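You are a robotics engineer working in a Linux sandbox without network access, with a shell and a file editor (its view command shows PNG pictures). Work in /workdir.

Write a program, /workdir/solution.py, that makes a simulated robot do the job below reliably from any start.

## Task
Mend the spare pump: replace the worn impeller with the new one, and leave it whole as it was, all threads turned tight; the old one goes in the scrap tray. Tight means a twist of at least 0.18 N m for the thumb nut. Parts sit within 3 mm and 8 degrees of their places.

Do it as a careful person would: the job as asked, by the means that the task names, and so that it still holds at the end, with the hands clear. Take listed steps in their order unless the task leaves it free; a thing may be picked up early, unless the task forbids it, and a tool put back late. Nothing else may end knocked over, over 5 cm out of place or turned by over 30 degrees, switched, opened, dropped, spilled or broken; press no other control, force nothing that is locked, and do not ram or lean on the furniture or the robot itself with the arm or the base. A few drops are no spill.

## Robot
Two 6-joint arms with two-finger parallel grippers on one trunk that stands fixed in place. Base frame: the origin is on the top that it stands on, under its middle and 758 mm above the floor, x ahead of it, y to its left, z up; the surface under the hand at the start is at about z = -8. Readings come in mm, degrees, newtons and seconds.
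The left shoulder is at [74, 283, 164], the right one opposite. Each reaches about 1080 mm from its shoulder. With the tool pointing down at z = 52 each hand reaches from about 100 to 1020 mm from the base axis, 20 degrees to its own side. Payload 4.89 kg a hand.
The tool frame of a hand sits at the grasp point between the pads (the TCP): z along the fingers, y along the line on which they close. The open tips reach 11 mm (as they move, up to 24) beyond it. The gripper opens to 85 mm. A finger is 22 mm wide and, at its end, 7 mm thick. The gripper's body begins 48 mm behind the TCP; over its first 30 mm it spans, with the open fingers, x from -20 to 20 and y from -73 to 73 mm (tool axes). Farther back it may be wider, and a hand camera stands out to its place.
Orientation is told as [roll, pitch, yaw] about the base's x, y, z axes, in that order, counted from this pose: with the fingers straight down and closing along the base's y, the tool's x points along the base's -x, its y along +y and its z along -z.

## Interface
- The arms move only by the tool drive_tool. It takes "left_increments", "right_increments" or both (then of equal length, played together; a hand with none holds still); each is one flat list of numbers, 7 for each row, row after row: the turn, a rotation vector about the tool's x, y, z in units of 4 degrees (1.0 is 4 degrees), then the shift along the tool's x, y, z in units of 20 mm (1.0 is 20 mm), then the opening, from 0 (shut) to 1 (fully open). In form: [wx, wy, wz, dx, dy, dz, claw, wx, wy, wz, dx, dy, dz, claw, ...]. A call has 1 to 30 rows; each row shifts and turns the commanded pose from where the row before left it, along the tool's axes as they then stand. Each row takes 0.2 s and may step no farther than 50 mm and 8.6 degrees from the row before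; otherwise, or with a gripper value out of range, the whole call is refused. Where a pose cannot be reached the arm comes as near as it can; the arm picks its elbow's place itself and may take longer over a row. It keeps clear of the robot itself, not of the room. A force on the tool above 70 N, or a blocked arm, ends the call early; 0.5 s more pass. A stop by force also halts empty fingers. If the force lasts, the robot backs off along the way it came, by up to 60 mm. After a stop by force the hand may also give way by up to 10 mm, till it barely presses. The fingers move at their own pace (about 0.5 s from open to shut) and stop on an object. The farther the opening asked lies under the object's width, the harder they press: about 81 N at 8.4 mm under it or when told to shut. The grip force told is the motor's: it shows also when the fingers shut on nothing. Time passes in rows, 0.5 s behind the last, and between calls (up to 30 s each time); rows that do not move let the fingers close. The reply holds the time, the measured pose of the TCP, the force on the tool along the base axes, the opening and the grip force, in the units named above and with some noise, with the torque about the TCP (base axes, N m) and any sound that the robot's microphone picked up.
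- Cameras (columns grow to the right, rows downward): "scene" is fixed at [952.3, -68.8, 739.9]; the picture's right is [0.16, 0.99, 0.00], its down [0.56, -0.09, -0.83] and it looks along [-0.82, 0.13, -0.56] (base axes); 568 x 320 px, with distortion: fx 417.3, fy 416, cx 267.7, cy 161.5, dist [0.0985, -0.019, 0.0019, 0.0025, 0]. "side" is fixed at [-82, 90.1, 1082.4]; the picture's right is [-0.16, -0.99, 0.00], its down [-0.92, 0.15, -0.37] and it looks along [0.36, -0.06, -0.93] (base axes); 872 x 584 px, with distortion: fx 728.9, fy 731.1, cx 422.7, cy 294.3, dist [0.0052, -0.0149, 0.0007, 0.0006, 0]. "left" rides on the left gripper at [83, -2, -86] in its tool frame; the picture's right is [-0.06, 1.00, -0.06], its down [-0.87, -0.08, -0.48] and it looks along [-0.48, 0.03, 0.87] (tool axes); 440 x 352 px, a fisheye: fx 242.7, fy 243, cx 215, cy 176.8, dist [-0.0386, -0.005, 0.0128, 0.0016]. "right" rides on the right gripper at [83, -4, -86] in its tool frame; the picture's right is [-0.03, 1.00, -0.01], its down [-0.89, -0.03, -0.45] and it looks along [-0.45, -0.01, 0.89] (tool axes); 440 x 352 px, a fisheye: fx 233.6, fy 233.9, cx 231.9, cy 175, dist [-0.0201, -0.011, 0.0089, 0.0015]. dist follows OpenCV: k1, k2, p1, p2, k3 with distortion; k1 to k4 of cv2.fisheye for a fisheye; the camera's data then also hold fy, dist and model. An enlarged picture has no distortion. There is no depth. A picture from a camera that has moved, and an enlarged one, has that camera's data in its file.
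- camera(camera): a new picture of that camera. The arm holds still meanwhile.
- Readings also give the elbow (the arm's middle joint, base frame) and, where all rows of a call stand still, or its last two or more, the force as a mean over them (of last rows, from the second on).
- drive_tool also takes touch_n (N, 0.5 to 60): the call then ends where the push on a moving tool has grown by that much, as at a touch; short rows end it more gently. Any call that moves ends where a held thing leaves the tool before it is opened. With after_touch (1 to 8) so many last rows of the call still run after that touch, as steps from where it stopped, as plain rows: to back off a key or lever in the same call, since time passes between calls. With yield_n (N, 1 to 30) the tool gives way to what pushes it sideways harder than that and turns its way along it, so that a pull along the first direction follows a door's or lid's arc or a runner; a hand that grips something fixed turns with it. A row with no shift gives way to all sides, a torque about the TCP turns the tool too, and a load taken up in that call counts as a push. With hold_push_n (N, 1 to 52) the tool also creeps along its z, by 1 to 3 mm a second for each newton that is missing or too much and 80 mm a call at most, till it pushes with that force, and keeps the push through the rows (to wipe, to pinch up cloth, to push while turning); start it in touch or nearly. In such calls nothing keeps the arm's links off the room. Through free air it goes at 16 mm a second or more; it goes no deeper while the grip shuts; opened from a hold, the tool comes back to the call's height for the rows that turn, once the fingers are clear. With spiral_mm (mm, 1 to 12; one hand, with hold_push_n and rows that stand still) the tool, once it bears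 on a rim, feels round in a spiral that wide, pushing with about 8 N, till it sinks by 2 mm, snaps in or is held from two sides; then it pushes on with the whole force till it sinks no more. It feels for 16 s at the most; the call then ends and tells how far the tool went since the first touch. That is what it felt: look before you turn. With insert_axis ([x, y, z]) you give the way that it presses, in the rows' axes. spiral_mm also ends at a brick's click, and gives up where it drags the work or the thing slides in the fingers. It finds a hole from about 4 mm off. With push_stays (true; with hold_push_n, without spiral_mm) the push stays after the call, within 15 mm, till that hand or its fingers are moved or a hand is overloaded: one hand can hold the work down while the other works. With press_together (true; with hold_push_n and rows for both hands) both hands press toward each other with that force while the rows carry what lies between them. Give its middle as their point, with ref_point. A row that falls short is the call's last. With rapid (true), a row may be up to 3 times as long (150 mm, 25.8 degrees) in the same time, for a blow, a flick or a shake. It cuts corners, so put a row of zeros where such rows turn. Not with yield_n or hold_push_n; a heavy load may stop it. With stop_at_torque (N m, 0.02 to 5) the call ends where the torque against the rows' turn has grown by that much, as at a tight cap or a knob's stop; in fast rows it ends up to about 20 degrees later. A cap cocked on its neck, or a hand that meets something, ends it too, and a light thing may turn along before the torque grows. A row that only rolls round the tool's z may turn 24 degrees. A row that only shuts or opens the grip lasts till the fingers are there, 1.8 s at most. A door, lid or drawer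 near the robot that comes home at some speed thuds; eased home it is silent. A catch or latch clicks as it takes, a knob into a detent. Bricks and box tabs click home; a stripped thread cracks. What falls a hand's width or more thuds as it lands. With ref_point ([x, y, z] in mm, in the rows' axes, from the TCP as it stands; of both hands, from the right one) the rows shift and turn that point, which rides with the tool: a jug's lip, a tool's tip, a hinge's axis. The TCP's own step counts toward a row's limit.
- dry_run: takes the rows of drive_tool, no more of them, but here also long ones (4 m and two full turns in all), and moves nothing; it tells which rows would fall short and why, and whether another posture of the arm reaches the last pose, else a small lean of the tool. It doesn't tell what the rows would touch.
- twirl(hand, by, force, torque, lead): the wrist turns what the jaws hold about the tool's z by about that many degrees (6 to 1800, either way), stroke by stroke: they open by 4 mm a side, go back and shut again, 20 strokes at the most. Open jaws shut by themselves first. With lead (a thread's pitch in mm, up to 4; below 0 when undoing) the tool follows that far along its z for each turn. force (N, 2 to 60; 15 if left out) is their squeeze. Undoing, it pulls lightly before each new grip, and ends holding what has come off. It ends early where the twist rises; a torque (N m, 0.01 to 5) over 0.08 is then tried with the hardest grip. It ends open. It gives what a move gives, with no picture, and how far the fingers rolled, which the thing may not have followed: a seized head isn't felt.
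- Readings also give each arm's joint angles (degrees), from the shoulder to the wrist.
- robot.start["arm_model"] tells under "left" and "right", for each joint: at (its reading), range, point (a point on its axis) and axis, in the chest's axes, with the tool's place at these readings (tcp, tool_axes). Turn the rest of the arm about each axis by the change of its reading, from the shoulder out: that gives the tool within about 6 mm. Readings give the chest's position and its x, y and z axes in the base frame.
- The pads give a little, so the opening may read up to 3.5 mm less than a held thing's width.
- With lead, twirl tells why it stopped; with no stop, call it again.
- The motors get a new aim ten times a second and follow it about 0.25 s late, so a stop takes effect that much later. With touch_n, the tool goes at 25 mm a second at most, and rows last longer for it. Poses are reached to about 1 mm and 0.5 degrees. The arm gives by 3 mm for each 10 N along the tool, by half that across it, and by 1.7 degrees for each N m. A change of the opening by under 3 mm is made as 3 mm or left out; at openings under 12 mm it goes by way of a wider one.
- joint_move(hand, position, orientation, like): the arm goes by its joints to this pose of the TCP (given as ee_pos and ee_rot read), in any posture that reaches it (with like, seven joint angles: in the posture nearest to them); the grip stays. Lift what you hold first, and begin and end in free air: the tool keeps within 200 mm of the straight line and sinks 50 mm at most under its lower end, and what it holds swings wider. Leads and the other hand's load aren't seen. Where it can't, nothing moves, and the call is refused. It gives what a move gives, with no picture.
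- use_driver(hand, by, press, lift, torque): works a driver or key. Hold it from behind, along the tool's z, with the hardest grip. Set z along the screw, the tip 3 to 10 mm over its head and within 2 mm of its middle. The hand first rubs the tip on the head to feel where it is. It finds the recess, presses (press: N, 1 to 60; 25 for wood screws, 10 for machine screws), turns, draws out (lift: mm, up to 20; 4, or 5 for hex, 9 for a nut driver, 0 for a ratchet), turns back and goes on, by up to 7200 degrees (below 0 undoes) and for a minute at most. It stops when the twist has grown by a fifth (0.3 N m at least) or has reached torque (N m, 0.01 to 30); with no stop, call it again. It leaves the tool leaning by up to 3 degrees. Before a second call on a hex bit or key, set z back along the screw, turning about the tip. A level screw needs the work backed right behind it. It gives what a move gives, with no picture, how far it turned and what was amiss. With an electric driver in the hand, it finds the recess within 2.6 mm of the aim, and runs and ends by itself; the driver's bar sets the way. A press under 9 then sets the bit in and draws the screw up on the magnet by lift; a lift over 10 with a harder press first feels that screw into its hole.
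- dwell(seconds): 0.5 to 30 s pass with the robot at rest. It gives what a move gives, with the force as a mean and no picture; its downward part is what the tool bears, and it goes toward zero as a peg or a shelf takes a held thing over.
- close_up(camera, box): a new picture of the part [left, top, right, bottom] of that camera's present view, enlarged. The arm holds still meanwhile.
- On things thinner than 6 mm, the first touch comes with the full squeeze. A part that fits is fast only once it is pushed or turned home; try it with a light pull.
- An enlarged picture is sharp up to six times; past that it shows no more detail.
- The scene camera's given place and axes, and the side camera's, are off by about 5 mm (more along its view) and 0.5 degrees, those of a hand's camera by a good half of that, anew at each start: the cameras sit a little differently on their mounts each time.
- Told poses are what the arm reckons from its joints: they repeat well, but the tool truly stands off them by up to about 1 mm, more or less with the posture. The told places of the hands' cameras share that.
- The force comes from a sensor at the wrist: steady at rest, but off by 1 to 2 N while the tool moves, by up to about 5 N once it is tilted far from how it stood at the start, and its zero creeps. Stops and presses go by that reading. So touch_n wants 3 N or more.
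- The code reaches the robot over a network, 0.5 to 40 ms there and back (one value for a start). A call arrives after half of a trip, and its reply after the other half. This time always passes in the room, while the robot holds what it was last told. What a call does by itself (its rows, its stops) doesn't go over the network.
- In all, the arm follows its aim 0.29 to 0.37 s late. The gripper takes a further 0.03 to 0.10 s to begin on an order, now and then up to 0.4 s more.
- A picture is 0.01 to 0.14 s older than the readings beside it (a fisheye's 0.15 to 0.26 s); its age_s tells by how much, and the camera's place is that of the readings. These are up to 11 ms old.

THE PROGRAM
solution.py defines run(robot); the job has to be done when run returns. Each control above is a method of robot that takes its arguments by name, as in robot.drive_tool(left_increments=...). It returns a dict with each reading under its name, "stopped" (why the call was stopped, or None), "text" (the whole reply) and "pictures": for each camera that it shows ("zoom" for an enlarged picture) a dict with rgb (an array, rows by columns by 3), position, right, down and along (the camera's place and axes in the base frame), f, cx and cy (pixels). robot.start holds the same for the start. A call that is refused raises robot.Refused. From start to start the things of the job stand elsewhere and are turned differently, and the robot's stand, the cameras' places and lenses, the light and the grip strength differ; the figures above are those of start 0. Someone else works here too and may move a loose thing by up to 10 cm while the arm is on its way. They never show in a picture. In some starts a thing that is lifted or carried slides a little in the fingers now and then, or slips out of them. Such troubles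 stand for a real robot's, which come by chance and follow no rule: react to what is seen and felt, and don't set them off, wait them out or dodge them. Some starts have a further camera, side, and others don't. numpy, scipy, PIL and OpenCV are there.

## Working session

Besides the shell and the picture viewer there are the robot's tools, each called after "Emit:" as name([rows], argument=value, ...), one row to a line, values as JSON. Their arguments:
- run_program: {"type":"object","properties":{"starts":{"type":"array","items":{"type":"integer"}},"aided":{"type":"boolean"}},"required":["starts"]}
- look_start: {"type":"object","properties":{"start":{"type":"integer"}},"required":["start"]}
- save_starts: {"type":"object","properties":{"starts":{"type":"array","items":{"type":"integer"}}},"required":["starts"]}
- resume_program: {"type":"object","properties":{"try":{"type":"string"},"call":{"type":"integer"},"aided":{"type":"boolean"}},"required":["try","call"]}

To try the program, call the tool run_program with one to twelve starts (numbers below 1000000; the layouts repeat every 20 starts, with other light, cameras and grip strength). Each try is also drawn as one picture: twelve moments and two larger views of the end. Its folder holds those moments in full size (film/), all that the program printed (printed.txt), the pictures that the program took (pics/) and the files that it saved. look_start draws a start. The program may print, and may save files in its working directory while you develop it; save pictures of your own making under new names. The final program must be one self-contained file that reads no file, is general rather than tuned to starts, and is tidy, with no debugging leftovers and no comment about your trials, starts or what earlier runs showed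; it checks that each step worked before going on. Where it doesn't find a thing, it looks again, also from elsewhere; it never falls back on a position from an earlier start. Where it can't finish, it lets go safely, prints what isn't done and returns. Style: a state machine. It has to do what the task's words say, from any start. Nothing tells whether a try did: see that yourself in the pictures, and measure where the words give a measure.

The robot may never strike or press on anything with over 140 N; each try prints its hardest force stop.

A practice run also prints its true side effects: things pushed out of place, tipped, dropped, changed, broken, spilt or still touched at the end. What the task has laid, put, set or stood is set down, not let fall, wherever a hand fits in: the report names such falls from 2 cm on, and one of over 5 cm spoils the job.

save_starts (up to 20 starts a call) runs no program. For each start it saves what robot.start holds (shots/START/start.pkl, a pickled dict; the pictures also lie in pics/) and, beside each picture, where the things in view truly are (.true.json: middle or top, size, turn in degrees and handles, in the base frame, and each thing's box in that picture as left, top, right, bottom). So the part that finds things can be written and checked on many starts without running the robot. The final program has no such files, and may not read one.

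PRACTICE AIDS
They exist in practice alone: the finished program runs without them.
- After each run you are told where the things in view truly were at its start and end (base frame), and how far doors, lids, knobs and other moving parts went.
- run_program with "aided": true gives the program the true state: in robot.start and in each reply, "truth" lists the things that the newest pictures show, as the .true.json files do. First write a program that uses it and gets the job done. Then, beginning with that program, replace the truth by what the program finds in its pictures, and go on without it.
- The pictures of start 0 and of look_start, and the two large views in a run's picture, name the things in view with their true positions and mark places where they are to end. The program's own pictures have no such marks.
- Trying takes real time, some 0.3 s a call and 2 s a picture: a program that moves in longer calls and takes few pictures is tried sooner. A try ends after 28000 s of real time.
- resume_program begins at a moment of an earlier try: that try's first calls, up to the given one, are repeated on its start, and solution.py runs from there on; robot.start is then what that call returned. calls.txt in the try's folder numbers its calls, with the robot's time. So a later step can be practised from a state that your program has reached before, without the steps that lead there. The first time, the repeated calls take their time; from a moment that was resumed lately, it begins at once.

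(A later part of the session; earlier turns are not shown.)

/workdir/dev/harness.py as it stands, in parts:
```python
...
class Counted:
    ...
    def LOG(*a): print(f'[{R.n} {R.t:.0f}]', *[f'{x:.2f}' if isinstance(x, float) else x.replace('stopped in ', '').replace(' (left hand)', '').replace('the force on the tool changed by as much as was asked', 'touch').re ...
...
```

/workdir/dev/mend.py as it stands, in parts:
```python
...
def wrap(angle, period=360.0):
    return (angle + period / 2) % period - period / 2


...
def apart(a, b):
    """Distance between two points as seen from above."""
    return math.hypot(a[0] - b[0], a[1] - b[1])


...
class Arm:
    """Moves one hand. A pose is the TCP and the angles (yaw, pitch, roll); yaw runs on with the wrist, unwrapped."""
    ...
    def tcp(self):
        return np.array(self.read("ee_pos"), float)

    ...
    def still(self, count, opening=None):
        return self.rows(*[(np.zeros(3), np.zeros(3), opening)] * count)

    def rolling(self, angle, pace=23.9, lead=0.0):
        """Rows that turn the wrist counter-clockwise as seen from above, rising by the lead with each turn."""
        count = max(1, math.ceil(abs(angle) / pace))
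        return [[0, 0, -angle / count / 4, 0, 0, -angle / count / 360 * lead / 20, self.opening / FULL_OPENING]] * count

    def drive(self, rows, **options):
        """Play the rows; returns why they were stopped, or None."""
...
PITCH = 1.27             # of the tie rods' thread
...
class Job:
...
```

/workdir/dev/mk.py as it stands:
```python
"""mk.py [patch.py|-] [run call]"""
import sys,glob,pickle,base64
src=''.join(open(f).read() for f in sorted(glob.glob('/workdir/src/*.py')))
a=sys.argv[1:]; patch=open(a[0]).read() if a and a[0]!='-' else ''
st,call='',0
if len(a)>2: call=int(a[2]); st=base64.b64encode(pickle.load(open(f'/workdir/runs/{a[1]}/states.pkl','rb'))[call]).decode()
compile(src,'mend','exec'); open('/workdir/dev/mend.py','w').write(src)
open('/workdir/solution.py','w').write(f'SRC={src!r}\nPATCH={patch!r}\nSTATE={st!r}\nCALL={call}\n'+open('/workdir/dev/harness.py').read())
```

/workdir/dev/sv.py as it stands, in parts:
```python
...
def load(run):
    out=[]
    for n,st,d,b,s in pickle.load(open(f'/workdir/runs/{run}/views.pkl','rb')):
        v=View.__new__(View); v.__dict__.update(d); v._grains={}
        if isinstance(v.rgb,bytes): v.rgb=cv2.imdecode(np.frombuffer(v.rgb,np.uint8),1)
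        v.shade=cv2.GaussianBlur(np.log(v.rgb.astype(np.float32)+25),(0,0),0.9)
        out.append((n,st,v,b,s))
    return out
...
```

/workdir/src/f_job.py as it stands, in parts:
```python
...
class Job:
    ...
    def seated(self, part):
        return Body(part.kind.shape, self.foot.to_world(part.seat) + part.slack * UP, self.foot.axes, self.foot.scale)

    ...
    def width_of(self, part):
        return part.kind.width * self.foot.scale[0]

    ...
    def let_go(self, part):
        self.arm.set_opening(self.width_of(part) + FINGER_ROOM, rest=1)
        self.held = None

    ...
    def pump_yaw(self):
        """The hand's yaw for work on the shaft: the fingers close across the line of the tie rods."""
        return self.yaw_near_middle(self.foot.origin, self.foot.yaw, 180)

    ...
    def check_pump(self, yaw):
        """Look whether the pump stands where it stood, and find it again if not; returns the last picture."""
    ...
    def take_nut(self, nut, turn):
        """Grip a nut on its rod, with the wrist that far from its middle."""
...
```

```bash
cd /workdir && cat > dev/p_torque.py <<'E'
def inspect_spare(self):
    arm=self.arm
    def truth(nut):
        T=arm.robot.camera(camera='left')['truth']
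        T=T['things'] if isinstance(T,dict) and 'things' in T else T
        p=self.seated(nut).origin
        n=min((t for t in T if 'nut' in t['name']),key=lambda t:apart(t['centre'],p))
        h=[t for t in T if 'head' in t['name']][0]
        return n['yaw'],h['yaw'],h['centre'][:2]
    for nut in self.stack[-2:]:
        self.part=nut
        for k in range(4):
            self.take_nut(nut,160); y=arm.yaw; a=truth(nut)
            st=arm.drive(arm.rolling(-320,11,lead=PITCH),stop_at_torque=.06); LOG('run',st,arm.yaw-y,arm.twist,a,truth(nut)); self.let_go(nut)
            if st: break
        nut.slack=0
    for nut,push in zip(self.stack[-2:],(25,0)):
        self.take_nut(nut,160); y0=arm.yaw; w=self.width_of(nut); a=truth(nut); LOG('nut',push,a)
        for T in (.1,.15,.2,.25,.3,.3,.35,.4,.45,.5,.6,.7,.85,1.0):
            y=arm.yaw; o={}
            if push: o=dict(hold_push_n=push); arm.drive(arm.still(5),**o)
            t0=arm.twist
            st=arm.drive(arm.rolling(-30,1.5),stop_at_torque=T,**o); t=arm.twist; f=arm.force; d=arm.yaw-y; z=arm.tcp[2]
            if push: arm.drive(arm.still(5),hold_push_n=1)
            arm.drive(arm.still(1,w+8)+arm.still(1)); b=truth(nut)
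            LOG(T,st,'t0',t0,'t',t,'d',round(d,1),'hand',round(arm.yaw-y0),'nut',round(wrap(b[0]-a[0],180)),'pump',round(wrap(b[1]-a[1],180)),b[2],f,z)
            if abs(wrap(b[1]-a[1],180))>5: break
            arm.drive(arm.still(1,w-9)+arm.still(2))
        self.let_go(nut)
        self.check_pump(self.pump_yaw())
Job.inspect_spare=inspect_spare
E
python3 dev/mk.py dev/p_torque.py
```

```text
(no output)
```

Emit:
run_program(starts=[17,19,5], aided=true)

```text
start 17: the program ran to its end; ended at 333 s after 196 calls; force stops 0; side effects: none; picture: runs/016_start17/film.png
truly, at the start (base frame, mm): spare pump foot middle [316.0, -8.0, 64.0], turned -61.0 degrees; impeller middle [207.0, 202.0, 17.0], turned 81.0 degrees; stage bowl middle [315.0, -8.0, 59.0], turned -61.0 degrees; stage bowl middle [315.0, -8.0, 83.0], turned -61.0 degrees; pump head middle [315.0, -8.0, 112.0], turned -61.0 degrees; thumb nut middle [294.0, 31.0, 120.0], turned -89.0 degrees; thumb nut middle [337.0, -47.0, 120.0], turned 52.0 degrees; scrap top [294.0, -268.0, 10.0], turned -161.0 degrees; tomato seedling middle [498.0, 186.0, 55.0], turned 159.0 degrees; spare pump leaflet middle [569.0, -102.0, 120.0], turned -77.0 degrees; pump parts board middle [288.0, 38.0, 2.0], turned -81.0 degrees
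truly, at the end (base frame, mm): spare pump foot middle [314.0, -10.0, 64.0], turned -75.0 degrees; impeller middle [207.0, 202.0, 17.0], turned 81.0 degrees; stage bowl middle [314.0, -10.0, 59.0], turned -75.0 degrees; stage bowl middle [314.0, -10.0, 83.0], turned -74.0 degrees; pump head middle [315.0, -11.0, 112.0], turned -75.0 degrees; thumb nut middle [302.0, 32.0, 119.0], turned 18.0 degrees; thumb nut middle [325.0, -53.0, 118.0], turned 136.0 degrees; scrap top [294.0, -269.0, 10.0], turned -161.0 degrees; pump parts board middle [288.0, 37.0, 2.0], turned -81.0 degrees; spare pump leaflet middle [569.0, -102.0, 120.0], turned -77.0 degrees; tomato seedling middle [498.0, 186.0, 55.0], turned 159.0 degrees; scrap tray middle [294.0, -269.0, 19.0], turned -161.0 degrees
END ok 196

start 19: the program ran to its end; ended at 276 s after 184 calls; force stops 0; side effects: none; picture: runs/016_start19/film.png
truly, at the start (base frame, mm): spare pump foot middle [322.0, -109.0, 62.0], turned -78.0 degrees; impeller middle [279.0, 22.0, 14.0], turned -132.0 degrees; stage bowl middle [321.0, -110.0, 57.0], turned -78.0 degrees; stage bowl middle [321.0, -110.0, 82.0], turned -78.0 degrees; pump head middle [321.0, -110.0, 112.0], turned -78.0 degrees; thumb nut middle [311.0, -63.0, 118.0], turned -78.0 degrees; thumb nut middle [331.0, -156.0, 118.0], turned -78.0 degrees; scrap top [283.0, -289.0, 6.0], turned 106.0 degrees; starch bottle middle [543.0, 106.0, 108.0], turned -137.0 degrees; putty carton middle [316.0, -500.0, 89.0], turned -31.0 degrees; spare pump leaflet middle [541.0, -234.0, 120.0], turned -85.0 degrees; scrap tray middle [283.0, -289.0, 14.0], turned 106.0 degrees
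truly, at the end (base frame, mm): spare pump foot middle [312.0, -110.0, 62.0], turned -93.0 degrees; impeller middle [280.0, 21.0, 14.0], turned -132.0 degrees; stage bowl middle [311.0, -110.0, 57.0], turned -93.0 degrees; stage bowl middle [311.0, -110.0, 82.0], turned -93.0 degrees; pump head middle [311.0, -110.0, 111.0], turned -93.0 degrees; thumb nut middle [314.0, -62.0, 118.0], turned -118.0 degrees; thumb nut middle [309.0, -157.0, 118.0], turned -155.0 degrees; scrap top [283.0, -290.0, 6.0], turned 106.0 degrees; pump parts board middle [287.0, 15.0, -2.0], turned -84.0 degrees; scrap tray middle [283.0, -290.0, 14.0], turned 106.0 degrees; spare pump leaflet middle [541.0, -234.0, 120.0], turned -85.0 degrees; starch bottle middle [543.0, 106.0, 108.0], turned -137.0 degrees; putty carton middle [316.0, -500.0, 89.0], turned -31.0 degrees
END ok 184

start 5: the program ran to its end; ended at 332 s after 193 calls; force stops 0; side effects: none; picture: runs/016_start5/film.png
truly, at the start (base frame, mm): spare pump foot middle [352.0, 74.0, 63.0], turned -72.0 degrees; stage bowl middle [351.0, 74.0, 58.0], turned -72.0 degrees; impeller middle [345.0, -113.0, 13.0], turned -58.0 degrees; stage bowl middle [351.0, 74.0, 84.0], turned -72.0 degrees; pump head middle [352.0, 73.0, 116.0], turned -72.0 degrees; thumb nut middle [337.0, 119.0, 124.0], turned 74.0 degrees; thumb nut middle [366.0, 29.0, 122.0], turned -72.0 degrees; scrap top [255.0, -72.0, 4.0], turned -141.0 degrees; spare pump leaflet middle [607.0, -220.0, 119.0], turned -80.0 degrees; sprats tin middle [567.0, 266.0, 42.0], turned -77.0 degrees; pump parts board middle [314.0, -7.0, -4.0], turned -81.0 degrees
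truly, at the end (base frame, mm): spare pump foot middle [356.0, 75.0, 63.0], turned -73.0 degrees; impeller middle [348.0, -111.0, 13.0], turned -58.0 degrees; pump head middle [356.0, 75.0, 116.0], turned -73.0 degrees; thumb nut middle [342.0, 120.0, 123.0], turned -52.0 degrees; thumb nut middle [369.0, 30.0, 122.0], turned 105.0 degrees; scrap top [258.0, -69.0, 4.0], turned -141.0 degrees; pump parts board middle [317.0, -5.0, -4.0], turned -81.0 degrees; scrap tray middle [258.0, -69.0, 13.0], turned -141.0 degrees; sprats tin middle [567.0, 266.0, 42.0], turned -77.0 degrees; spare pump leaflet middle [607.0, -220.0, 119.0], turned -80.0 degrees
END ok 193
```

```bash
cd /workdir && for s in 17 19 5; do echo "-- $s"; grep -v "gripped\|touch\|==" runs/016_start$s/log.txt | sed 's/^\[[0-9 ]*\] //' | cut -c1-140; done
```

```text
-- 17
calib 0.85 [315.22  -7.86   6.29] 119.17 0.02 [0.93 0.9 ] [-2.45 -1.02  0.64  0.1   0.15 -0.35] [1.82 1.33]
run None -319.70 -0.02 (52.0, -61.0, [315.0, -8.0]) (92.0, -61.0, [315.0, -8.0])
run row 22: torque -224.20 -0.06 (92.0, -61.0, [315.0, -8.0]) (-132.0, -61.0, [315.0, -8.0])
run row 11: torque -102.20 -0.02 (-89.0, -61.0, [315.0, -8.0]) (169.0, -61.0, [316.0, -8.0])
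nut 25 (-132.0, -62.0, [315.0, -8.0])
0.10 row 3: torque t0 0.01 t -0.08 d -0.70 hand 0 nut 0 pump 1 [315.0, -8.0] [-0.6  0.8  2.2] 140.40
0.15 row 3: torque t0 0.01 t -0.01 d -1.70 hand -2 nut -2 pump 1 [315.0, -8.0] [0.1 0.  0.9] 139.90
0.20 row 4: torque t0 0.01 t -0.04 d -2.50 hand -4 nut -4 pump 1 [316.0, -8.0] [-0.7  0.6  2. ] 139.40
0.25 row 4: torque t0 0.05 t -0.05 d -2.70 hand -7 nut -7 pump 1 [316.0, -8.0] [-1.6  1.1  2.7] 139.50
0.30 row 4: torque t0 0.02 t -0.03 d -3.10 hand -10 nut -10 pump 1 [316.0, -8.0] [-0.8 -0.1  1.4] 138.90
0.30 row 6: torque t0 0.00 t -0.06 d -5.80 hand -15 nut -15 pump 1 [316.0, -8.0] [0.1 0.6 0.9] 138.60
0.35 row 3: torque t0 0.05 t -0.07 d -2.10 hand -17 nut -17 pump 1 [316.0, -8.0] [-0.8 -0.1  1.3] 138.70
0.40 row 7: torque t0 0.03 t -0.09 d -6.30 hand -23 nut -23 pump 1 [316.0, -8.0] [ 0.  -0.3 -0.5] 138.80
0.45 row 6: torque t0 0.02 t -0.05 d -5.60 hand -28 nut -29 pump 1 [316.0, -9.0] [0.2 0.3 0.9] 138.80
0.50 row 3: torque t0 0.03 t -0.05 d -2.20 hand -30 nut -31 pump 1 [316.0, -9.0] [-0.6  0.1  1.7] 138.50
0.60 row 4: torque t0 0.03 t -0.16 d -2.60 hand -32 nut -33 pump 1 [316.0, -9.0] [-0.3 -0.1  0.9] 138.60
0.70 row 12: torque t0 0.02 t -0.17 d -14.90 hand -47 nut -47 pump 1 [317.0, -9.0] [-0.2 -0.7  0.9] 137.60
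0.85 None t0 -0.02 t 0.46 d -29.30 hand -76 nut -69 pump -2 [319.0, -9.0] [-3.1  1.3 23.2] 136.80
1.00 None t0 0.19 t 0.64 d -29.10 hand -107 nut -83 pump -4 [321.0, -9.0] [-5.   4.6 25.5] 135.60
pump 0.80 [ 5.08 -0.75 -0.25] -5.11
pump again 0.75 [320.37  -8.42   6.32] 114.20
nut 0 (169.0, -66.0, [321.0, -8.0])
0.10 row 2: torque t0 -0.01 t -0.05 d -0.50 hand 0 nut -1 pump 0 [321.0, -8.0] [-0.7  0.2  0.3] 139.70
0.15 row 3: torque t0 0.05 t -0.06 d -0.90 hand -1 nut -2 pump 0 [321.0, -8.0] [-0.5  0.1  0.7] 139.80
0.20 row 3: torque t0 0.01 t -0.03 d -1.50 hand -3 nut -3 pump 0 [321.0, -8.0] [-0.4  0.2  1.1] 139.90
0.25 row 4: torque t0 0.02 t -0.05 d -2.10 hand -4 nut -5 pump 0 [321.0, -8.0] [-0.4  0.2  0.3] 140.00
0.30 row 16: torque t0 0.03 t -0.07 d -20.90 hand -25 nut -25 pump 0 [321.0, -8.0] [-0.5  0.8  0.4] 139.90
0.30 row 3: torque t0 -0.04 t -0.02 d -1.80 hand -27 nut -27 pump 0 [321.0, -8.0] [ 0.7 -0.4  0. ] 140.00
0.35 row 10: torque t0 0.02 t -0.08 d -12.10 hand -39 nut -39 pump 0 [321.0, -8.0] [-0.6 -0.1 -0.3] 140.10
0.40 row 11: torque t0 0.03 t -0.09 d -14.10 hand -53 nut -53 pump 0 [321.0, -8.0] [-1.   0.2  1.8] 140.20
0.45 row 20: torque t0 0.01 t -0.10 d -26.90 hand -80 nut -79 pump 0 [321.0, -8.0] [-1.1  0.2  0.9] 140.20
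0.50 row 11: torque t0 0.01 t -0.03 d -13.80 hand -93 nut 87 pump 0 [320.0, -8.0] [ 1.1 -1.7  0.1] 140.20
0.60 None t0 0.02 t 0.37 d -29.10 hand -122 nut 58 pump -1 [321.0, -8.0] [ 0.6  2.6 -0.1] 140.30
0.70 None t0 0.17 t 0.36 d -29.90 hand -152 nut 29 pump -9 [315.0, -11.0] [ 4.4 -1.5 -0.3] 140.40
pump 0.83 [-6.37 -2.47 -0.1 ] -9.07
pump again 0.79 [314.25 -10.64   6.3 ] 105.40
-- 19
calib 0.84 [ 321.44 -109.61    2.69] 102.35 0.15 [0.99 0.93] [-5.49 -3.62 -0.87  0.07  0.32  0.08] [0.47 0.38]
run row 2: torque -2.00 -0.14 (-78.0, -78.0, [321.0, -110.0]) (-79.0, -78.0, [321.0, -110.0])
run row 2: torque -0.40 -0.14 (-78.0, -78.0, [321.0, -110.0]) (-78.0, -78.0, [321.0, -110.0])
nut 25 (-80.0, -78.0, [321.0, -110.0])
0.10 row 2: torque t0 0.10 t -0.12 d -0.40 hand 0 nut 0 pump 0 [321.0, -110.0] [ 3.4  0.  -0.1] 139.40
0.15 row 11: torque t0 0.06 t -0.06 d -15.10 hand -15 nut -15 pump 0 [321.0, -110.0] [-0.1  0.7  1.4] 139.40
0.20 row 3: torque t0 0.04 t -0.19 d -0.90 hand -16 nut -16 pump 0 [321.0, -110.0] [-1.1  1.   3.2] 139.40
0.25 row 3: torque t0 0.06 t -0.20 d -0.80 hand -16 nut -17 pump 0 [321.0, -110.0] [-1.3  1.7  2.8] 139.60
0.30 row 4: torque t0 0.04 t -0.09 d -4.20 hand -20 nut -21 pump 0 [321.0, -110.0] [ 0.8 -1.2 -0.1] 139.80
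0.30 row 3: torque t0 0.05 t -0.20 d -1.80 hand -21 nut -22 pump 0 [321.0, -110.0] [ 0.9 -0.9  0. ] 139.90
0.35 row 3: torque t0 0.03 t -0.25 d -2.70 hand -23 nut -25 pump 0 [321.0, -110.0] [ 0.   0.2 -0.1] 140.00
0.40 row 4: torque t0 0.05 t -0.20 d -3.30 hand -26 nut -28 pump 0 [321.0, -110.0] [-0.6  0.4  0.9] 140.10
0.45 row 4: torque t0 0.07 t -0.32 d -3.90 hand -30 nut -31 pump 0 [321.0, -110.0] [-0.3 -0.3  1.7] 140.10
0.50 row 3: torque t0 0.05 t -0.18 d -2.00 hand -31 nut -33 pump 0 [321.0, -110.0] [-1.3  1.   1.1] 140.20
0.60 row 8: torque t0 0.08 t -0.47 d -8.50 hand -39 nut -41 pump 0 [322.0, -110.0] [-1.8  1.5  3.3] 140.10
0.70 row 4: torque t0 0.07 t -0.38 d -4.00 hand -43 nut -45 pump 0 [322.0, -111.0] [ 1.1 -1.   0.9] 141.50
0.85 row 9: torque t0 0.05 t -0.39 d -9.90 hand -52 nut -54 pump 0 [322.0, -111.0] [-2.   2.2  3.5] 141.80
1.00 row 8: torque t0 0.01 t -0.49 d -7.90 hand -59 nut -61 pump 0 [322.0, -111.0] [-1.9  2.7  4.6] 141.70
pump 0.84 [ 0.2  -1.43  0.15] -0.92
pump again 0.83 [ 321.75 -110.82    2.71] 101.47
nut 0 (-79.0, -78.0, [322.0, -111.0])
0.10 row 3: torque t0 0.06 t -0.29 d -1.40 hand -1 nut -1 pump -1 [322.0, -111.0] [-2.5  2.1  4.3] 139.40
0.15 row 2: torque t0 0.22 t -0.22 d -0.40 hand -1 nut -1 pump -1 [321.0, -110.0] [ 1.8 -1.  -0.1] 139.40
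0.20 row 3: torque t0 0.13 t -0.05 d -0.70 hand -2 nut -2 pump -1 [321.0, -110.0] [ 2.  -1.1  0.1] 139.50
0.25 row 4: torque t0 -0.03 t 0.04 d -4.10 hand -5 nut -6 pump -2 [321.0, -110.0] [1.2 0.1 0.9] 139.60
0.30 row 3: torque t0 -0.02 t -0.39 d -0.80 hand -6 nut -6 pump -2 [321.0, -110.0] [ 0.6 -0.3  0.3] 139.50
0.30 row 2: torque t0 0.08 t -0.17 d -0.70 hand -6 nut -7 pump -2 [321.0, -110.0] [-2.9  2.9  4.4] 139.60
0.35 row 3: torque t0 0.01 t -0.30 d -1.20 hand -6 nut -8 pump -3 [320.0, -109.0] [-1.1  1.   1.9] 139.70
0.40 row 3: torque t0 -0.13 t -0.34 d -1.40 hand -7 nut -9 pump -3 [320.0, -109.0] [-2.6  1.5  3. ] 140.00
0.45 row 3: torque t0 0.19 t -0.18 d -1.80 hand -8 nut -11 pump -3 [320.0, -109.0] [0.3 0.1 0.1] 140.10
0.50 None t0 -0.11 t 0.48 d -29.20 hand -38 nut -39 pump -15 [311.0, -110.0] [ 3.7 -3.5  0.4] 140.30
pump 0.37 [-2.9   1.12  0.01] -5.75
pump again 0.80 [ 311.43 -109.67    2.64] 87.15
-- 5
calib 0.83 [351.93  73.63   0.79] 107.84 0.16 [0.98 0.98] [-0.78  0.11  1.73 -0.08  0.03 -0.19] [-0.38  1.83]
run row 3: torque -6.60 -0.06 (-72.0, -73.0, [352.0, 73.0]) (-79.0, -73.0, [352.0, 73.0])
run row 12: torque -110.60 -0.04 (74.0, -73.0, [352.0, 73.0]) (-37.0, -73.0, [352.0, 73.0])
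nut 25 (-78.0, -73.0, [352.0, 73.0])
0.10 row 6: torque t0 -0.06 t -0.03 d -7.10 hand -7 nut 1 pump 0 [352.0, 73.0] [0.1 0.5 0.5] 139.30
0.15 row 10: torque t0 0.01 t 0.00 d -13.10 hand -20 nut -12 pump 0 [352.0, 73.0] [0.4 0.2 1.8] 138.50
0.20 row 6: torque t0 0.02 t 0.00 d -7.80 hand -28 nut -19 pump 0 [352.0, 73.0] [0.  0.1 1.5] 138.50
0.25 row 5: torque t0 0.02 t -0.04 d -5.00 hand -33 nut -23 pump 0 [352.0, 73.0] [ 0.6 -0.1  1. ] 138.30
0.30 row 8: torque t0 0.03 t -0.12 d -8.70 hand -41 nut -31 pump 0 [352.0, 73.0] [ 0.3 -0.2  0.9] 138.20
0.30 row 6: torque t0 0.03 t -0.13 d -6.20 hand -47 nut -36 pump 0 [352.0, 73.0] [ 0.8 -0.8  1. ] 138.10
0.35 row 19: torque t0 0.05 t -0.04 d -25.50 hand -73 nut -59 pump 0 [352.0, 72.0] [0.9 0.1 1.2] 138.20
0.40 row 14: torque t0 0.04 t -0.12 d -16.70 hand -89 nut -75 pump 0 [353.0, 72.0] [-0.2 -0.3  1.9] 138.00
0.45 None t0 0.05 t 0.20 d -29.70 hand -119 nut 78 pump 0 [353.0, 72.0] [-3.4  6.3 23.8] 137.90
0.50 None t0 0.06 t 0.19 d -29.90 hand -148 nut 52 pump 1 [353.0, 72.0] [-4.   6.5 25.8] 137.80
0.60 None t0 0.06 t 0.24 d -29.80 hand -178 nut 25 pump 0 [353.0, 72.0] [-0.9  4.8 25.2] 137.40
0.70 None t0 0.06 t 0.58 d -29.50 hand -208 nut 3 pump 0 [353.0, 72.0] [-1.9  0.9 24.8] 137.80
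0.85 None t0 -0.03 t 0.48 d -29.70 hand -238 nut 2 pump 1 [353.0, 73.0] [-4.5 -7.3 24.2] 137.60
1.00 None t0 -0.02 t 0.38 d -29.50 hand -268 nut 1 pump 0 [356.0, 74.0] [-8.6 -2.9 24.4] 137.50
pump 0.83 [ 4.83  0.94 -0.2 ] -0.69
pump again 0.77 [356.67  74.56   0.95] 107.39
nut 0 (-5.0, -73.0, [356.0, 74.0])
0.10 row 2: torque t0 0.00 t -0.14 d -0.50 hand 0 nut 1 pump 0 [356.0, 74.0] [ 0.4 -0.6  0.5] 144.20
0.15 row 3: torque t0 -0.02 t -0.05 d -0.60 hand 0 nut 1 pump 0 [356.0, 74.0] [-0.1 -0.4  0.5] 144.30
0.20 row 2: torque t0 0.02 t -0.10 d -0.70 hand 0 nut 2 pump 1 [356.0, 74.0] [0.1 0.  0. ] 144.40
0.25 row 3: torque t0 0.01 t -0.16 d -1.50 hand -1 nut 2 pump 1 [356.0, 74.0] [-0.1  0.  -0.2] 144.40
0.30 row 3: torque t0 0.00 t -0.13 d -1.60 hand -2 nut 1 pump 1 [356.0, 74.0] [ 0.1 -0.1 -0.3] 144.50
0.30 row 3: torque t0 0.01 t -0.05 d -2.00 hand -4 nut 1 pump 1 [356.0, 75.0] [-0.1 -0.3  0.3] 144.50
0.35 row 3: torque t0 0.02 t -0.11 d -1.90 hand -6 nut 0 pump 1 [356.0, 75.0] [ 0.8 -0.3  0.3] 144.60
0.40 None t0 0.04 t 0.09 d -29.60 hand -36 nut -8 pump 0 [356.0, 75.0] [ 1.3 -0.2  0.2] 144.60
0.45 row 13: torque t0 -0.01 t -0.12 d -15.60 hand -50 nut -15 pump 0 [356.0, 75.0] [ 1.1 -0.6  0.5] 144.50
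0.50 None t0 0.00 t 0.07 d -30.00 hand -80 nut -22 pump 0 [356.0, 75.0] [ 0.6 -0.5  0. ] 144.70
0.60 None t0 -0.05 t 0.30 d -29.50 hand -111 nut -34 pump 0 [356.0, 75.0] [ 0.7 -0.8  0.5] 144.60
0.70 None t0 -0.10 t 0.31 d -29.50 hand -141 nut -41 pump 0 [356.0, 75.0] [ 1.  -0.2  0.7] 144.50
0.85 None t0 -0.03 t 0.34 d -29.20 hand -171 nut -44 pump 0 [356.0, 75.0] [ 0.4 -0.3  0.4] 144.50
1.00 None t0 0.09 t 0.11 d -29.40 hand -201 nut -47 pump 0 [356.0, 75.0] [0.3 0.5 0.9] 144.30
pump 0.85 [-0.32  0.32 -0.16] -0.21
```

```bash
cd /workdir && cat > dev/p_pop.py <<'E'
def truth(self,tag):
    T=self.arm.robot.camera(camera='left')['truth']
    T=T['things'] if isinstance(T,dict) and 'things' in T else T
    LOG(tag,[(t['name'][-4:],t['centre'],t['tilt']) for t in T if t['name'] in ('pump head','spare pump foot') or 'nut' in t['name'] and t['centre'][2]>60])
_drive=Arm.drive
def drive(self,rows,**o):
    r=_drive(self,rows,**o)
    class J: arm=self
    truth(J,np.r_[self.tcp,self.force]); return r
Arm.drive=drive
Job.lift_off=lambda self: None
E
python3 dev/mk.py dev/p_pop.py 015_start9 55
```

```text
(no output)
```

Emit:
resume_program(try="015_start9", call=55, aided=true)

```text
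start 9: the program ran to its end; ended at 233 s after 54 calls; force stops 0; side effects: the hand isn't clear of wp nut1; picture: runs/017_start9/film.png
truly, at the start (base frame, mm): spare pump foot middle [319.0, -28.0, 73.0], turned -78.0 degrees; impeller middle [252.0, 221.0, 19.0], turned -84.0 degrees; stage bowl middle [319.0, -28.0, 67.0], turned -78.0 degrees; stage bowl middle [319.0, -28.0, 95.0], turned -78.0 degrees; pump head middle [319.0, -28.0, 128.0], turned -78.0 degrees; thumb nut middle [308.0, 21.0, 135.0], turned -78.0 degrees; thumb nut middle [329.0, -77.0, 135.0], turned -78.0 degrees; scrap top [288.0, -260.0, 10.0], turned 94.0 degrees; spare pump leaflet middle [618.0, -238.0, 127.0], turned -85.0 degrees; pump parts board middle [318.0, 49.0, 2.0], turned -86.0 degrees; scrap tray middle [288.0, -260.0, 19.0], turned 94.0 degrees
truly, at the end (base frame, mm): spare pump foot middle [319.0, -28.0, 73.0], turned -78.0 degrees; impeller middle [275.0, 296.0, 19.0], turned -84.0 degrees; stage bowl middle [318.0, -28.0, 67.0], turned -78.0 degrees; stage bowl middle [318.0, -28.0, 94.0], turned -78.0 degrees; pump head middle [318.0, -28.0, 128.0], turned -78.0 degrees; thumb nut middle [310.0, 101.0, 14.0], turned -98.0 degrees; thumb nut middle [380.0, -148.0, 14.0], turned -34.0 degrees; scrap top [288.0, -260.0, 10.0], turned 94.0 degrees; scrap tray middle [288.0, -260.0, 19.0], turned 94.0 degrees; pump parts board middle [318.0, 48.0, 2.0], turned -86.0 degrees; spare pump leaflet middle [618.0, -238.0, 127.0], turned -85.0 degrees
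END ok 109
```

```bash
cd /workdir && d=$(ls -d runs/017* | head -1); grep -v "stroke" $d/log.txt | cut -c1-200 | sed 's/\.0,/,/g;s/\.0\]/]/g'
```

```text
[55 0] == unscrew thumb nut
[57 149] [318.8  -27.7  218.6    0.06  -0.5    0.24] [('foot', [319, -28, 73], 0), ('head', [319, -28, 128], 0), (' nut', [329, -77, 135], 0)]
[58 149] pump 0.86 [ 0.12 -0.52 -0.06] 0.08
[60 152] [329.7  -77.   201.9    0.04   0.04   0.36] [('foot', [319, -28, 73], 0), ('head', [319, -28, 128], 0), (' nut', [329, -77, 135], 0)]
[62 153] [328.9 -76.6 174.1   0.    0.1   0.4] [('foot', [319, -28, 73], 0), ('head', [319, -28, 128], 0), (' nut', [329, -77, 135], 0)]
[64 155] [329.2 -76.9 156.7   0.1   0.1   0.6] [('foot', [319, -28, 73], 0), ('head', [319, -28, 128], 0), (' nut', [329, -77, 135], 0)]
[66 156] [329.1  -76.8  156.8    0.3    0.     0.76] [('foot', [319, -28, 73], 0), ('head', [319, -28, 128], 0), (' nut', [329, -77, 135], 0)]
[66 156] nut gripped [-0.1   0.03 -0.17] [ 0.26 -0.04  0.4 ] -0.41 83.20
[68 160] [329.1  -76.8  158.     0.53  -0.92  -6.34] [('foot', [319, -28, 73], 0), ('head', [319, -28, 128], 0), (' nut', [329, -77, 136], 0)]
[70 165] [329.4  -77.1  158.     0.01  -0.09   0.2 ] [('foot', [319, -28, 73], 0), ('head', [319, -28, 128], 0), (' nut', [329, -77, 136], 0)]
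[72 169] [329.5  -77.2  159.2    0.88  -0.83  -8.25] [('foot', [319, -28, 73], 0), ('head', [319, -28, 128], 0), (' nut', [329, -77, 138], 0)]
[74 174] [329.7  -77.4  159.6    0.3    0.34   0.43] [('foot', [319, -28, 73], 0), ('head', [318, -28, 128], 0), (' nut', [329, -77, 138], 0)]
[76 178] [329.6  -77.3  160.6    1.06  -0.77  -7.68] [('foot', [319, -28, 73], 0), ('head', [318, -28, 128], 0), (' nut', [329, -77, 139], 0)]
[78 183] [329.3  -77.   161.4    0.58   0.63   0.57] [('foot', [319, -28, 73], 0), ('head', [318, -28, 128], 0), (' nut', [329, -77, 139], 0)]
[80 187] [329.4  -77.2  162.4    0.81  -0.47  -5.2 ] [('foot', [319, -28, 73], 0), ('head', [318, -28, 128], 0), (' nut', [329, -77, 140], 0)]
[82 192] [329.2  -77.   162.2    0.44   0.54   0.46] [('foot', [319, -28, 73], 0), ('head', [318, -28, 128], 0), (' nut', [329, -77, 140], 0)]
[84 196] [329.2  -77.2  163.2    0.98  -0.72  -8.04] [('foot', [319, -28, 73], 0), ('head', [318, -28, 128], 0), (' nut', [329, -77, 141], 0)]
[86 201] [329.7  -77.1  163.9    0.66   0.6    0.84] [('foot', [319, -28, 73], 0), ('head', [318, -28, 128], 0), (' nut', [329, -77, 141], 0)]
[88 205] [329.4  -77.4  165.     2.07  -0.31  -5.09] [('foot', [319, -28, 73], 0), ('head', [318, -28, 128], 0), (' nut', [329, -77, 142], 0)]
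[90 210] [329.1  -76.9  165.2    0.44   0.1    0.39] [('foot', [319, -28, 73], 0), ('head', [318, -28, 128], 0), (' nut', [329, -77, 142], 0)]
[92 214] [328.9  -76.8  166.4    0.95  -0.75  -5.03] [('foot', [319, -28, 73], 0), ('head', [318, -28, 128], 0), (' nut', [329, -77, 143], 0)]
[94 219] [329.1  -77.   166.7    0.2    0.1    0.33] [('foot', [319, -28, 73], 0), ('head', [318, -28, 128], 0), (' nut', [329, -77, 143], 0)]
[96 223] [329.1  -76.9  170.6    0.25   0.    -0.62] [('foot', [319, -28, 73], 0), ('head', [318, -28, 128], 0), (' nut', [329, -77, 147], 0)]
[98 224] [329.3 -76.9 186.3  -0.2  -0.1  -0.3] [('foot', [319, -28, 73], 0), ('head', [318, -28, 128], 0), (' nut', [329, -77, 163], 0)]
[98 224] == set_aside thumb nut
[100 228] [ 378.7  -147.8    64.4     0.31   -0.32   -0.88] [('foot', [319, -28, 73], 0), ('head', [318, -28, 128], 0)]
[101 228] in hand thumb nut 0.83 [0.88 0.25 0.69] [ 0.78  0.27 29.04] 0.54 -0.00
[103 229] [ 379.7 -148.3   42.8   -0.2    0.2    0.2] [('foot', [319, -28, 73], 0), ('head', [318, -28, 128], 0)]
[105 230] [ 379.9 -148.7   37.6    0.1    0.2    1.1] [('foot', [319, -28, 73], 0), ('head', [318, -28, 128], 0)]
[107 232] [ 379.9  -148.7    37.6    -0.29    0.48    2.6 ] [('foot', [319, -28, 73], 0), ('head', [318, -28, 128], 0)]
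[107 232] put thumb nut 2.07 [0.1 0.2 1.1] [ 0.18 -0.27  2.07] [-0.29  0.48  2.6 ]
[109 234] [ 380.   -148.7    36.6    -0.05    0.05    1.08] [('foot', [319, -28, 73], 0), ('head', [318, -28, 128], 0)]
[109 234] == choose thumb nut
[109 234] == <lambda> pump head
```

```bash
cd /workdir && python3 - <<'E'
import json,glob,numpy as np
np.set_printoptions(precision=2,suppress=True,linewidth=200)
R=[];N=[]
for s in range(20):
    th={}
    for f in sorted(glob.glob(f'shots/{s}/pics/*.true.json')):
        for t in json.load(open(f))['things']: th[(t['name'],tuple(t.get('centre',t.get('top'))))]=t
    g=lambda n:sorted([t for t in th.values() if t['name']==n],key=lambda t:t['centre'][2])
    if not(g('spare pump foot') and g('pump head') and len(g('stage bowl'))==2): continue
    f,h,b=g('spare pump foot')[0],g('pump head')[0],g('stage bowl')
    z0=f['foot_top_z'][0]; k=140.3/(h['foot_top_z'][1]-z0)
    R.append([(z-z0)*k for t in (f,*b,h) for z in t['foot_top_z']])
    for n in g('thumb nut'):
        d=(n['yaw']-f['yaw']+10)%360-10
        N.append([s,d,(n['foot_top_z'][0]-z0)*k,(n['foot_top_z'][1]-z0)*k,(n['centre'][2]-z0)*k])
print(len(R),np.mean(R,0),np.std(R,0))
N=np.array(N); m=abs(N[:,1])<3; print(m.sum(),len(N),N[m].mean(0),N[m].std(0)); print(N[~m][:,[0,1,4]].T)
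E
grep -h "put thumb\|nut touch\|first\|pull\|stroke" runs/014_start17/log.txt | tail -12 | cut -c1-150
```

```text
20 [  0.   128.64  42.71  75.01  69.35 101.75  95.64 140.3 ] [0.   0.79 0.47 0.58 0.56 0.6  0.88 0.  ]
16 40 [ 10.06   0.   116.42 132.59 124.45] [5.75 0.   0.99 0.9  0.83]
[[  0.     0.     1.     2.     2.     3.     4.     5.     6.     7.    10.    10.    11.    11.    12.    12.    13.    13.    14.    15.    16.    17.    17.    18.  ]
 [102.   282.   342.   286.   174.    99.   284.   146.   260.    12.   303.    18.   243.   314.   104.   100.   152.   118.   332.   344.   142.   332.   113.   -10.  ]
 [126.08 127.98 125.53 127.36 127.36 124.71 125.53 126.07 125.64 125.27 125.69 126.66 126.89 127.92 125.89 126.85 127.46 127.46 125.96 125.69 125.53 126.94 126.94 125.82]]
[36 119] stroke 6 None [-0.3 -0.3 11.1] [-0.24 -0.4  -1.28] -0.01
[41 127] put thumb nut 2.57 [225.02 -47.3    8.86] stopped in row 5 (left hand): the force on the tool changed by as much as was asked; the commanded 
[53 146] nut touch stopped in row 8 (left hand): the force on the tool changed by as much as was asked; the commanded pose now lies on the row's line,
[54 152] first None [-0.48  0.82  5.91] [-3.41  2.48  4.09] 0.01 -334.26
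[55 153] pull [-0.48  0.82  6.01] [-2.58  0.54 -3.95]
[58 164] stroke 0 None [0.42 0.12 4.71] [-0.31 -0.12  0.29] 0.01 -333.86 20.00
[60 172] stroke 1 None [0.22 0.32 3.61] [-0.31 -0.52  0.29] 0.00 -333.96 21.60
[62 181] stroke 2 None [-0.08  0.02  2.31] [-0.71  0.68  3.09] 0.02 -334.36 21.10
[64 194] stroke 3 None [-0.08  0.22  0.81] [ 0.49 -0.32 -2.51] -0.01 -333.96 19.30
[66 203] stroke 4 None [-0.18  0.22  1.81] [-0.71 -0.22  2.69] 0.01 -333.96 20.30
[68 216] stroke 5 None [-0.08  0.22 -0.69] [ 0.39 -0.02 -2.41] -0.02 -333.96 19.00
[70 226] stroke 6 stopped in row 17 (left hand): the torque grew by the amount asked; the commanded pose is now the measured one [-0.38  0.92  0.51] [
```

```bash
cd /workdir && grep -A5 "gripped impeller" runs/015_start3/log.txt | cut -c1-120; grep -rh "impeller" runs/00[5-9]_start0/printed.txt | head -20 | cut -c1-200; cat dev/e4.py | head -50
```

```text
[118 279] gripped impeller [ 0.57 -0.09  0.65] [-0.86  0.08  0.92] 1.84 86.30
[119 280]    up None [0.17 0.21 7.65] [-0.05  0.13 -2.06]
[120 282]    up None [ 0.27  0.01 16.15] [-0.31 -0.01 -2.32]
[121 283]    up None [ 0.17 -0.09 24.55] [-0.2   0.03 -0.75]
[122 285]    up None [ 0.27  0.11 32.55] [ 0.12  0.55 -0.76]
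[123 286]    up None [ 0.27 -0.09 40.35] [-0.1   0.02 -0.68]
--
[152 334] gripped impeller [-0.06 -0.47  0.52] [0.11 0.21 0.64] 1.84 85.80
[153 335]    up None [-0.36 -0.27 12.82] [ 0.15 -0.1  -3.29]
[154 337]    up None [-0.26 -0.27 26.02] [-0.05  0.21 -2.29]
[155 339]    up None [-0.46 -0.17 38.62] [ 0.18 -0.03 -3.29]
[156 340]    up None [ 0.14 -0.37 52.72] [-0.15  0.37 -0.89]
[157 342]    up None [ 0.24 -0.57 65.82] [-0.01  0.39 -0.49]
[('spare pump foot', [226.0, 86.0, 68.0], -146.0, 0, [0.0, 136.0]), ('stage bowl', [226.0, 86.0, 62.0], -146.0, 0, [45.0, 80.0]), ('impeller', [226.0, 86.0, 87.0], -146.0, 0, [73.0, 101.0]), ('stage b
[('spare pump foot', [226.0, 86.0, 68.0], -146.0, 0, [0.0, 136.0]), ('stage bowl', [226.0, 86.0, 62.0], -146.0, 0, [45.0, 80.0]), ('impeller', [226.0, 86.0, 87.0], -146.0, 0, [73.0, 101.0])]
[('spare pump foot', [226.0, 86.0, 68.0], -146.0, 0, [0.0, 136.0]), ('stage bowl', [225.0, 87.0, 62.0], -147.0, 0, [45.0, 80.0]), ('worn impeller', [225.0, 87.0, 59.0], -146.0, 0, [45.0, 72.0])]
[('spare pump foot', [226.0, 86.0, 68.0], -146.0, 0, [0.0, 136.0]), ('worn impeller', [225.0, 87.0, 59.0], -146.0, 0, [45.0, 72.0])]
[{'name': 'spare pump foot', 'centre': [226.0, 86.0, 68.0], 'size': [135.0, 95.0, 137.0], 'yaw': -146.0, 'tilt': 0, 'foot_top_z': [0.0, 136.0]}, {'name': 'impeller', 'centre': [201.0, -76.0, 13.0], 's
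def run(robot):
    a=Arm(robot,'left'); b=Arm(robot,'right')
    C=np.array([226,86,0.]); Y=-146
    # the other hand looks from the side at what is lifted
    b.go([330,-150,300],60)
    b.go([250,-30,175],100,tilt=(0,-62))
    def look(z,rad):
        a.go(C+[0,0,max(z+50,165)],-56,w=85,still=2,tag='look')
        r=a.zoom(C+[0,0,z],rad); print([t for t in tr(r,'') if abs(t[1][0]-226)<5 and abs(t[1][1]-86)<5])
        a.go(C+[83*.56,-83*.83,max(z+30,160)],-56,w=85,still=2,tag='look')
        r=a.zoom(C+[0,0,z],rad)
    def move(tipz,w,yaw,dest,foot):
        a.go(C+[0,0,190],yaw,w=w+16)
        z=tipz+reach(w)
        a.go(C+[0,0,z],step=15)
        a.go(w=w-5,still=2,tag='grip')
        a.go(C+[0,0,z+40],step=5,touch_n=15,still=3,tag='lift')
        a.go(C+[0,0,z+190-foot],still=3,tag='up')
        a.zoom(C+[0,0,tipz+190-foot],max(w*0.9,30)); b.zoom(C+[0,0,205],max(w*0.9,30))
        a.go([*dest,220],-90)
        a.go([*dest,z-foot+10]); a.go([*dest,z-foot-5],touch_n=4,step=3,tag='set'); a.go(w=w+16); a.go([*dest,200])
    look(130,70)
    move(113,52,Y,(330,140),102)
    look(108,35)
    move(90,50,Y+25,(210,230),73)
    look(95,30)
    move(91,17,Y+25,(280,-20),74)
    look(79,35)
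    move(61,50,Y+25,(170,-10),45)
    look(70,30)
    move(63,17,Y+25,(270,-80),46)
    look(70,45)
    b.go([250,-30,140],100,tilt=(0,-50))
    b.zoom(C+[0,0,80],70)
    r=robot.camera(camera='side'); print(r['truth'])
```

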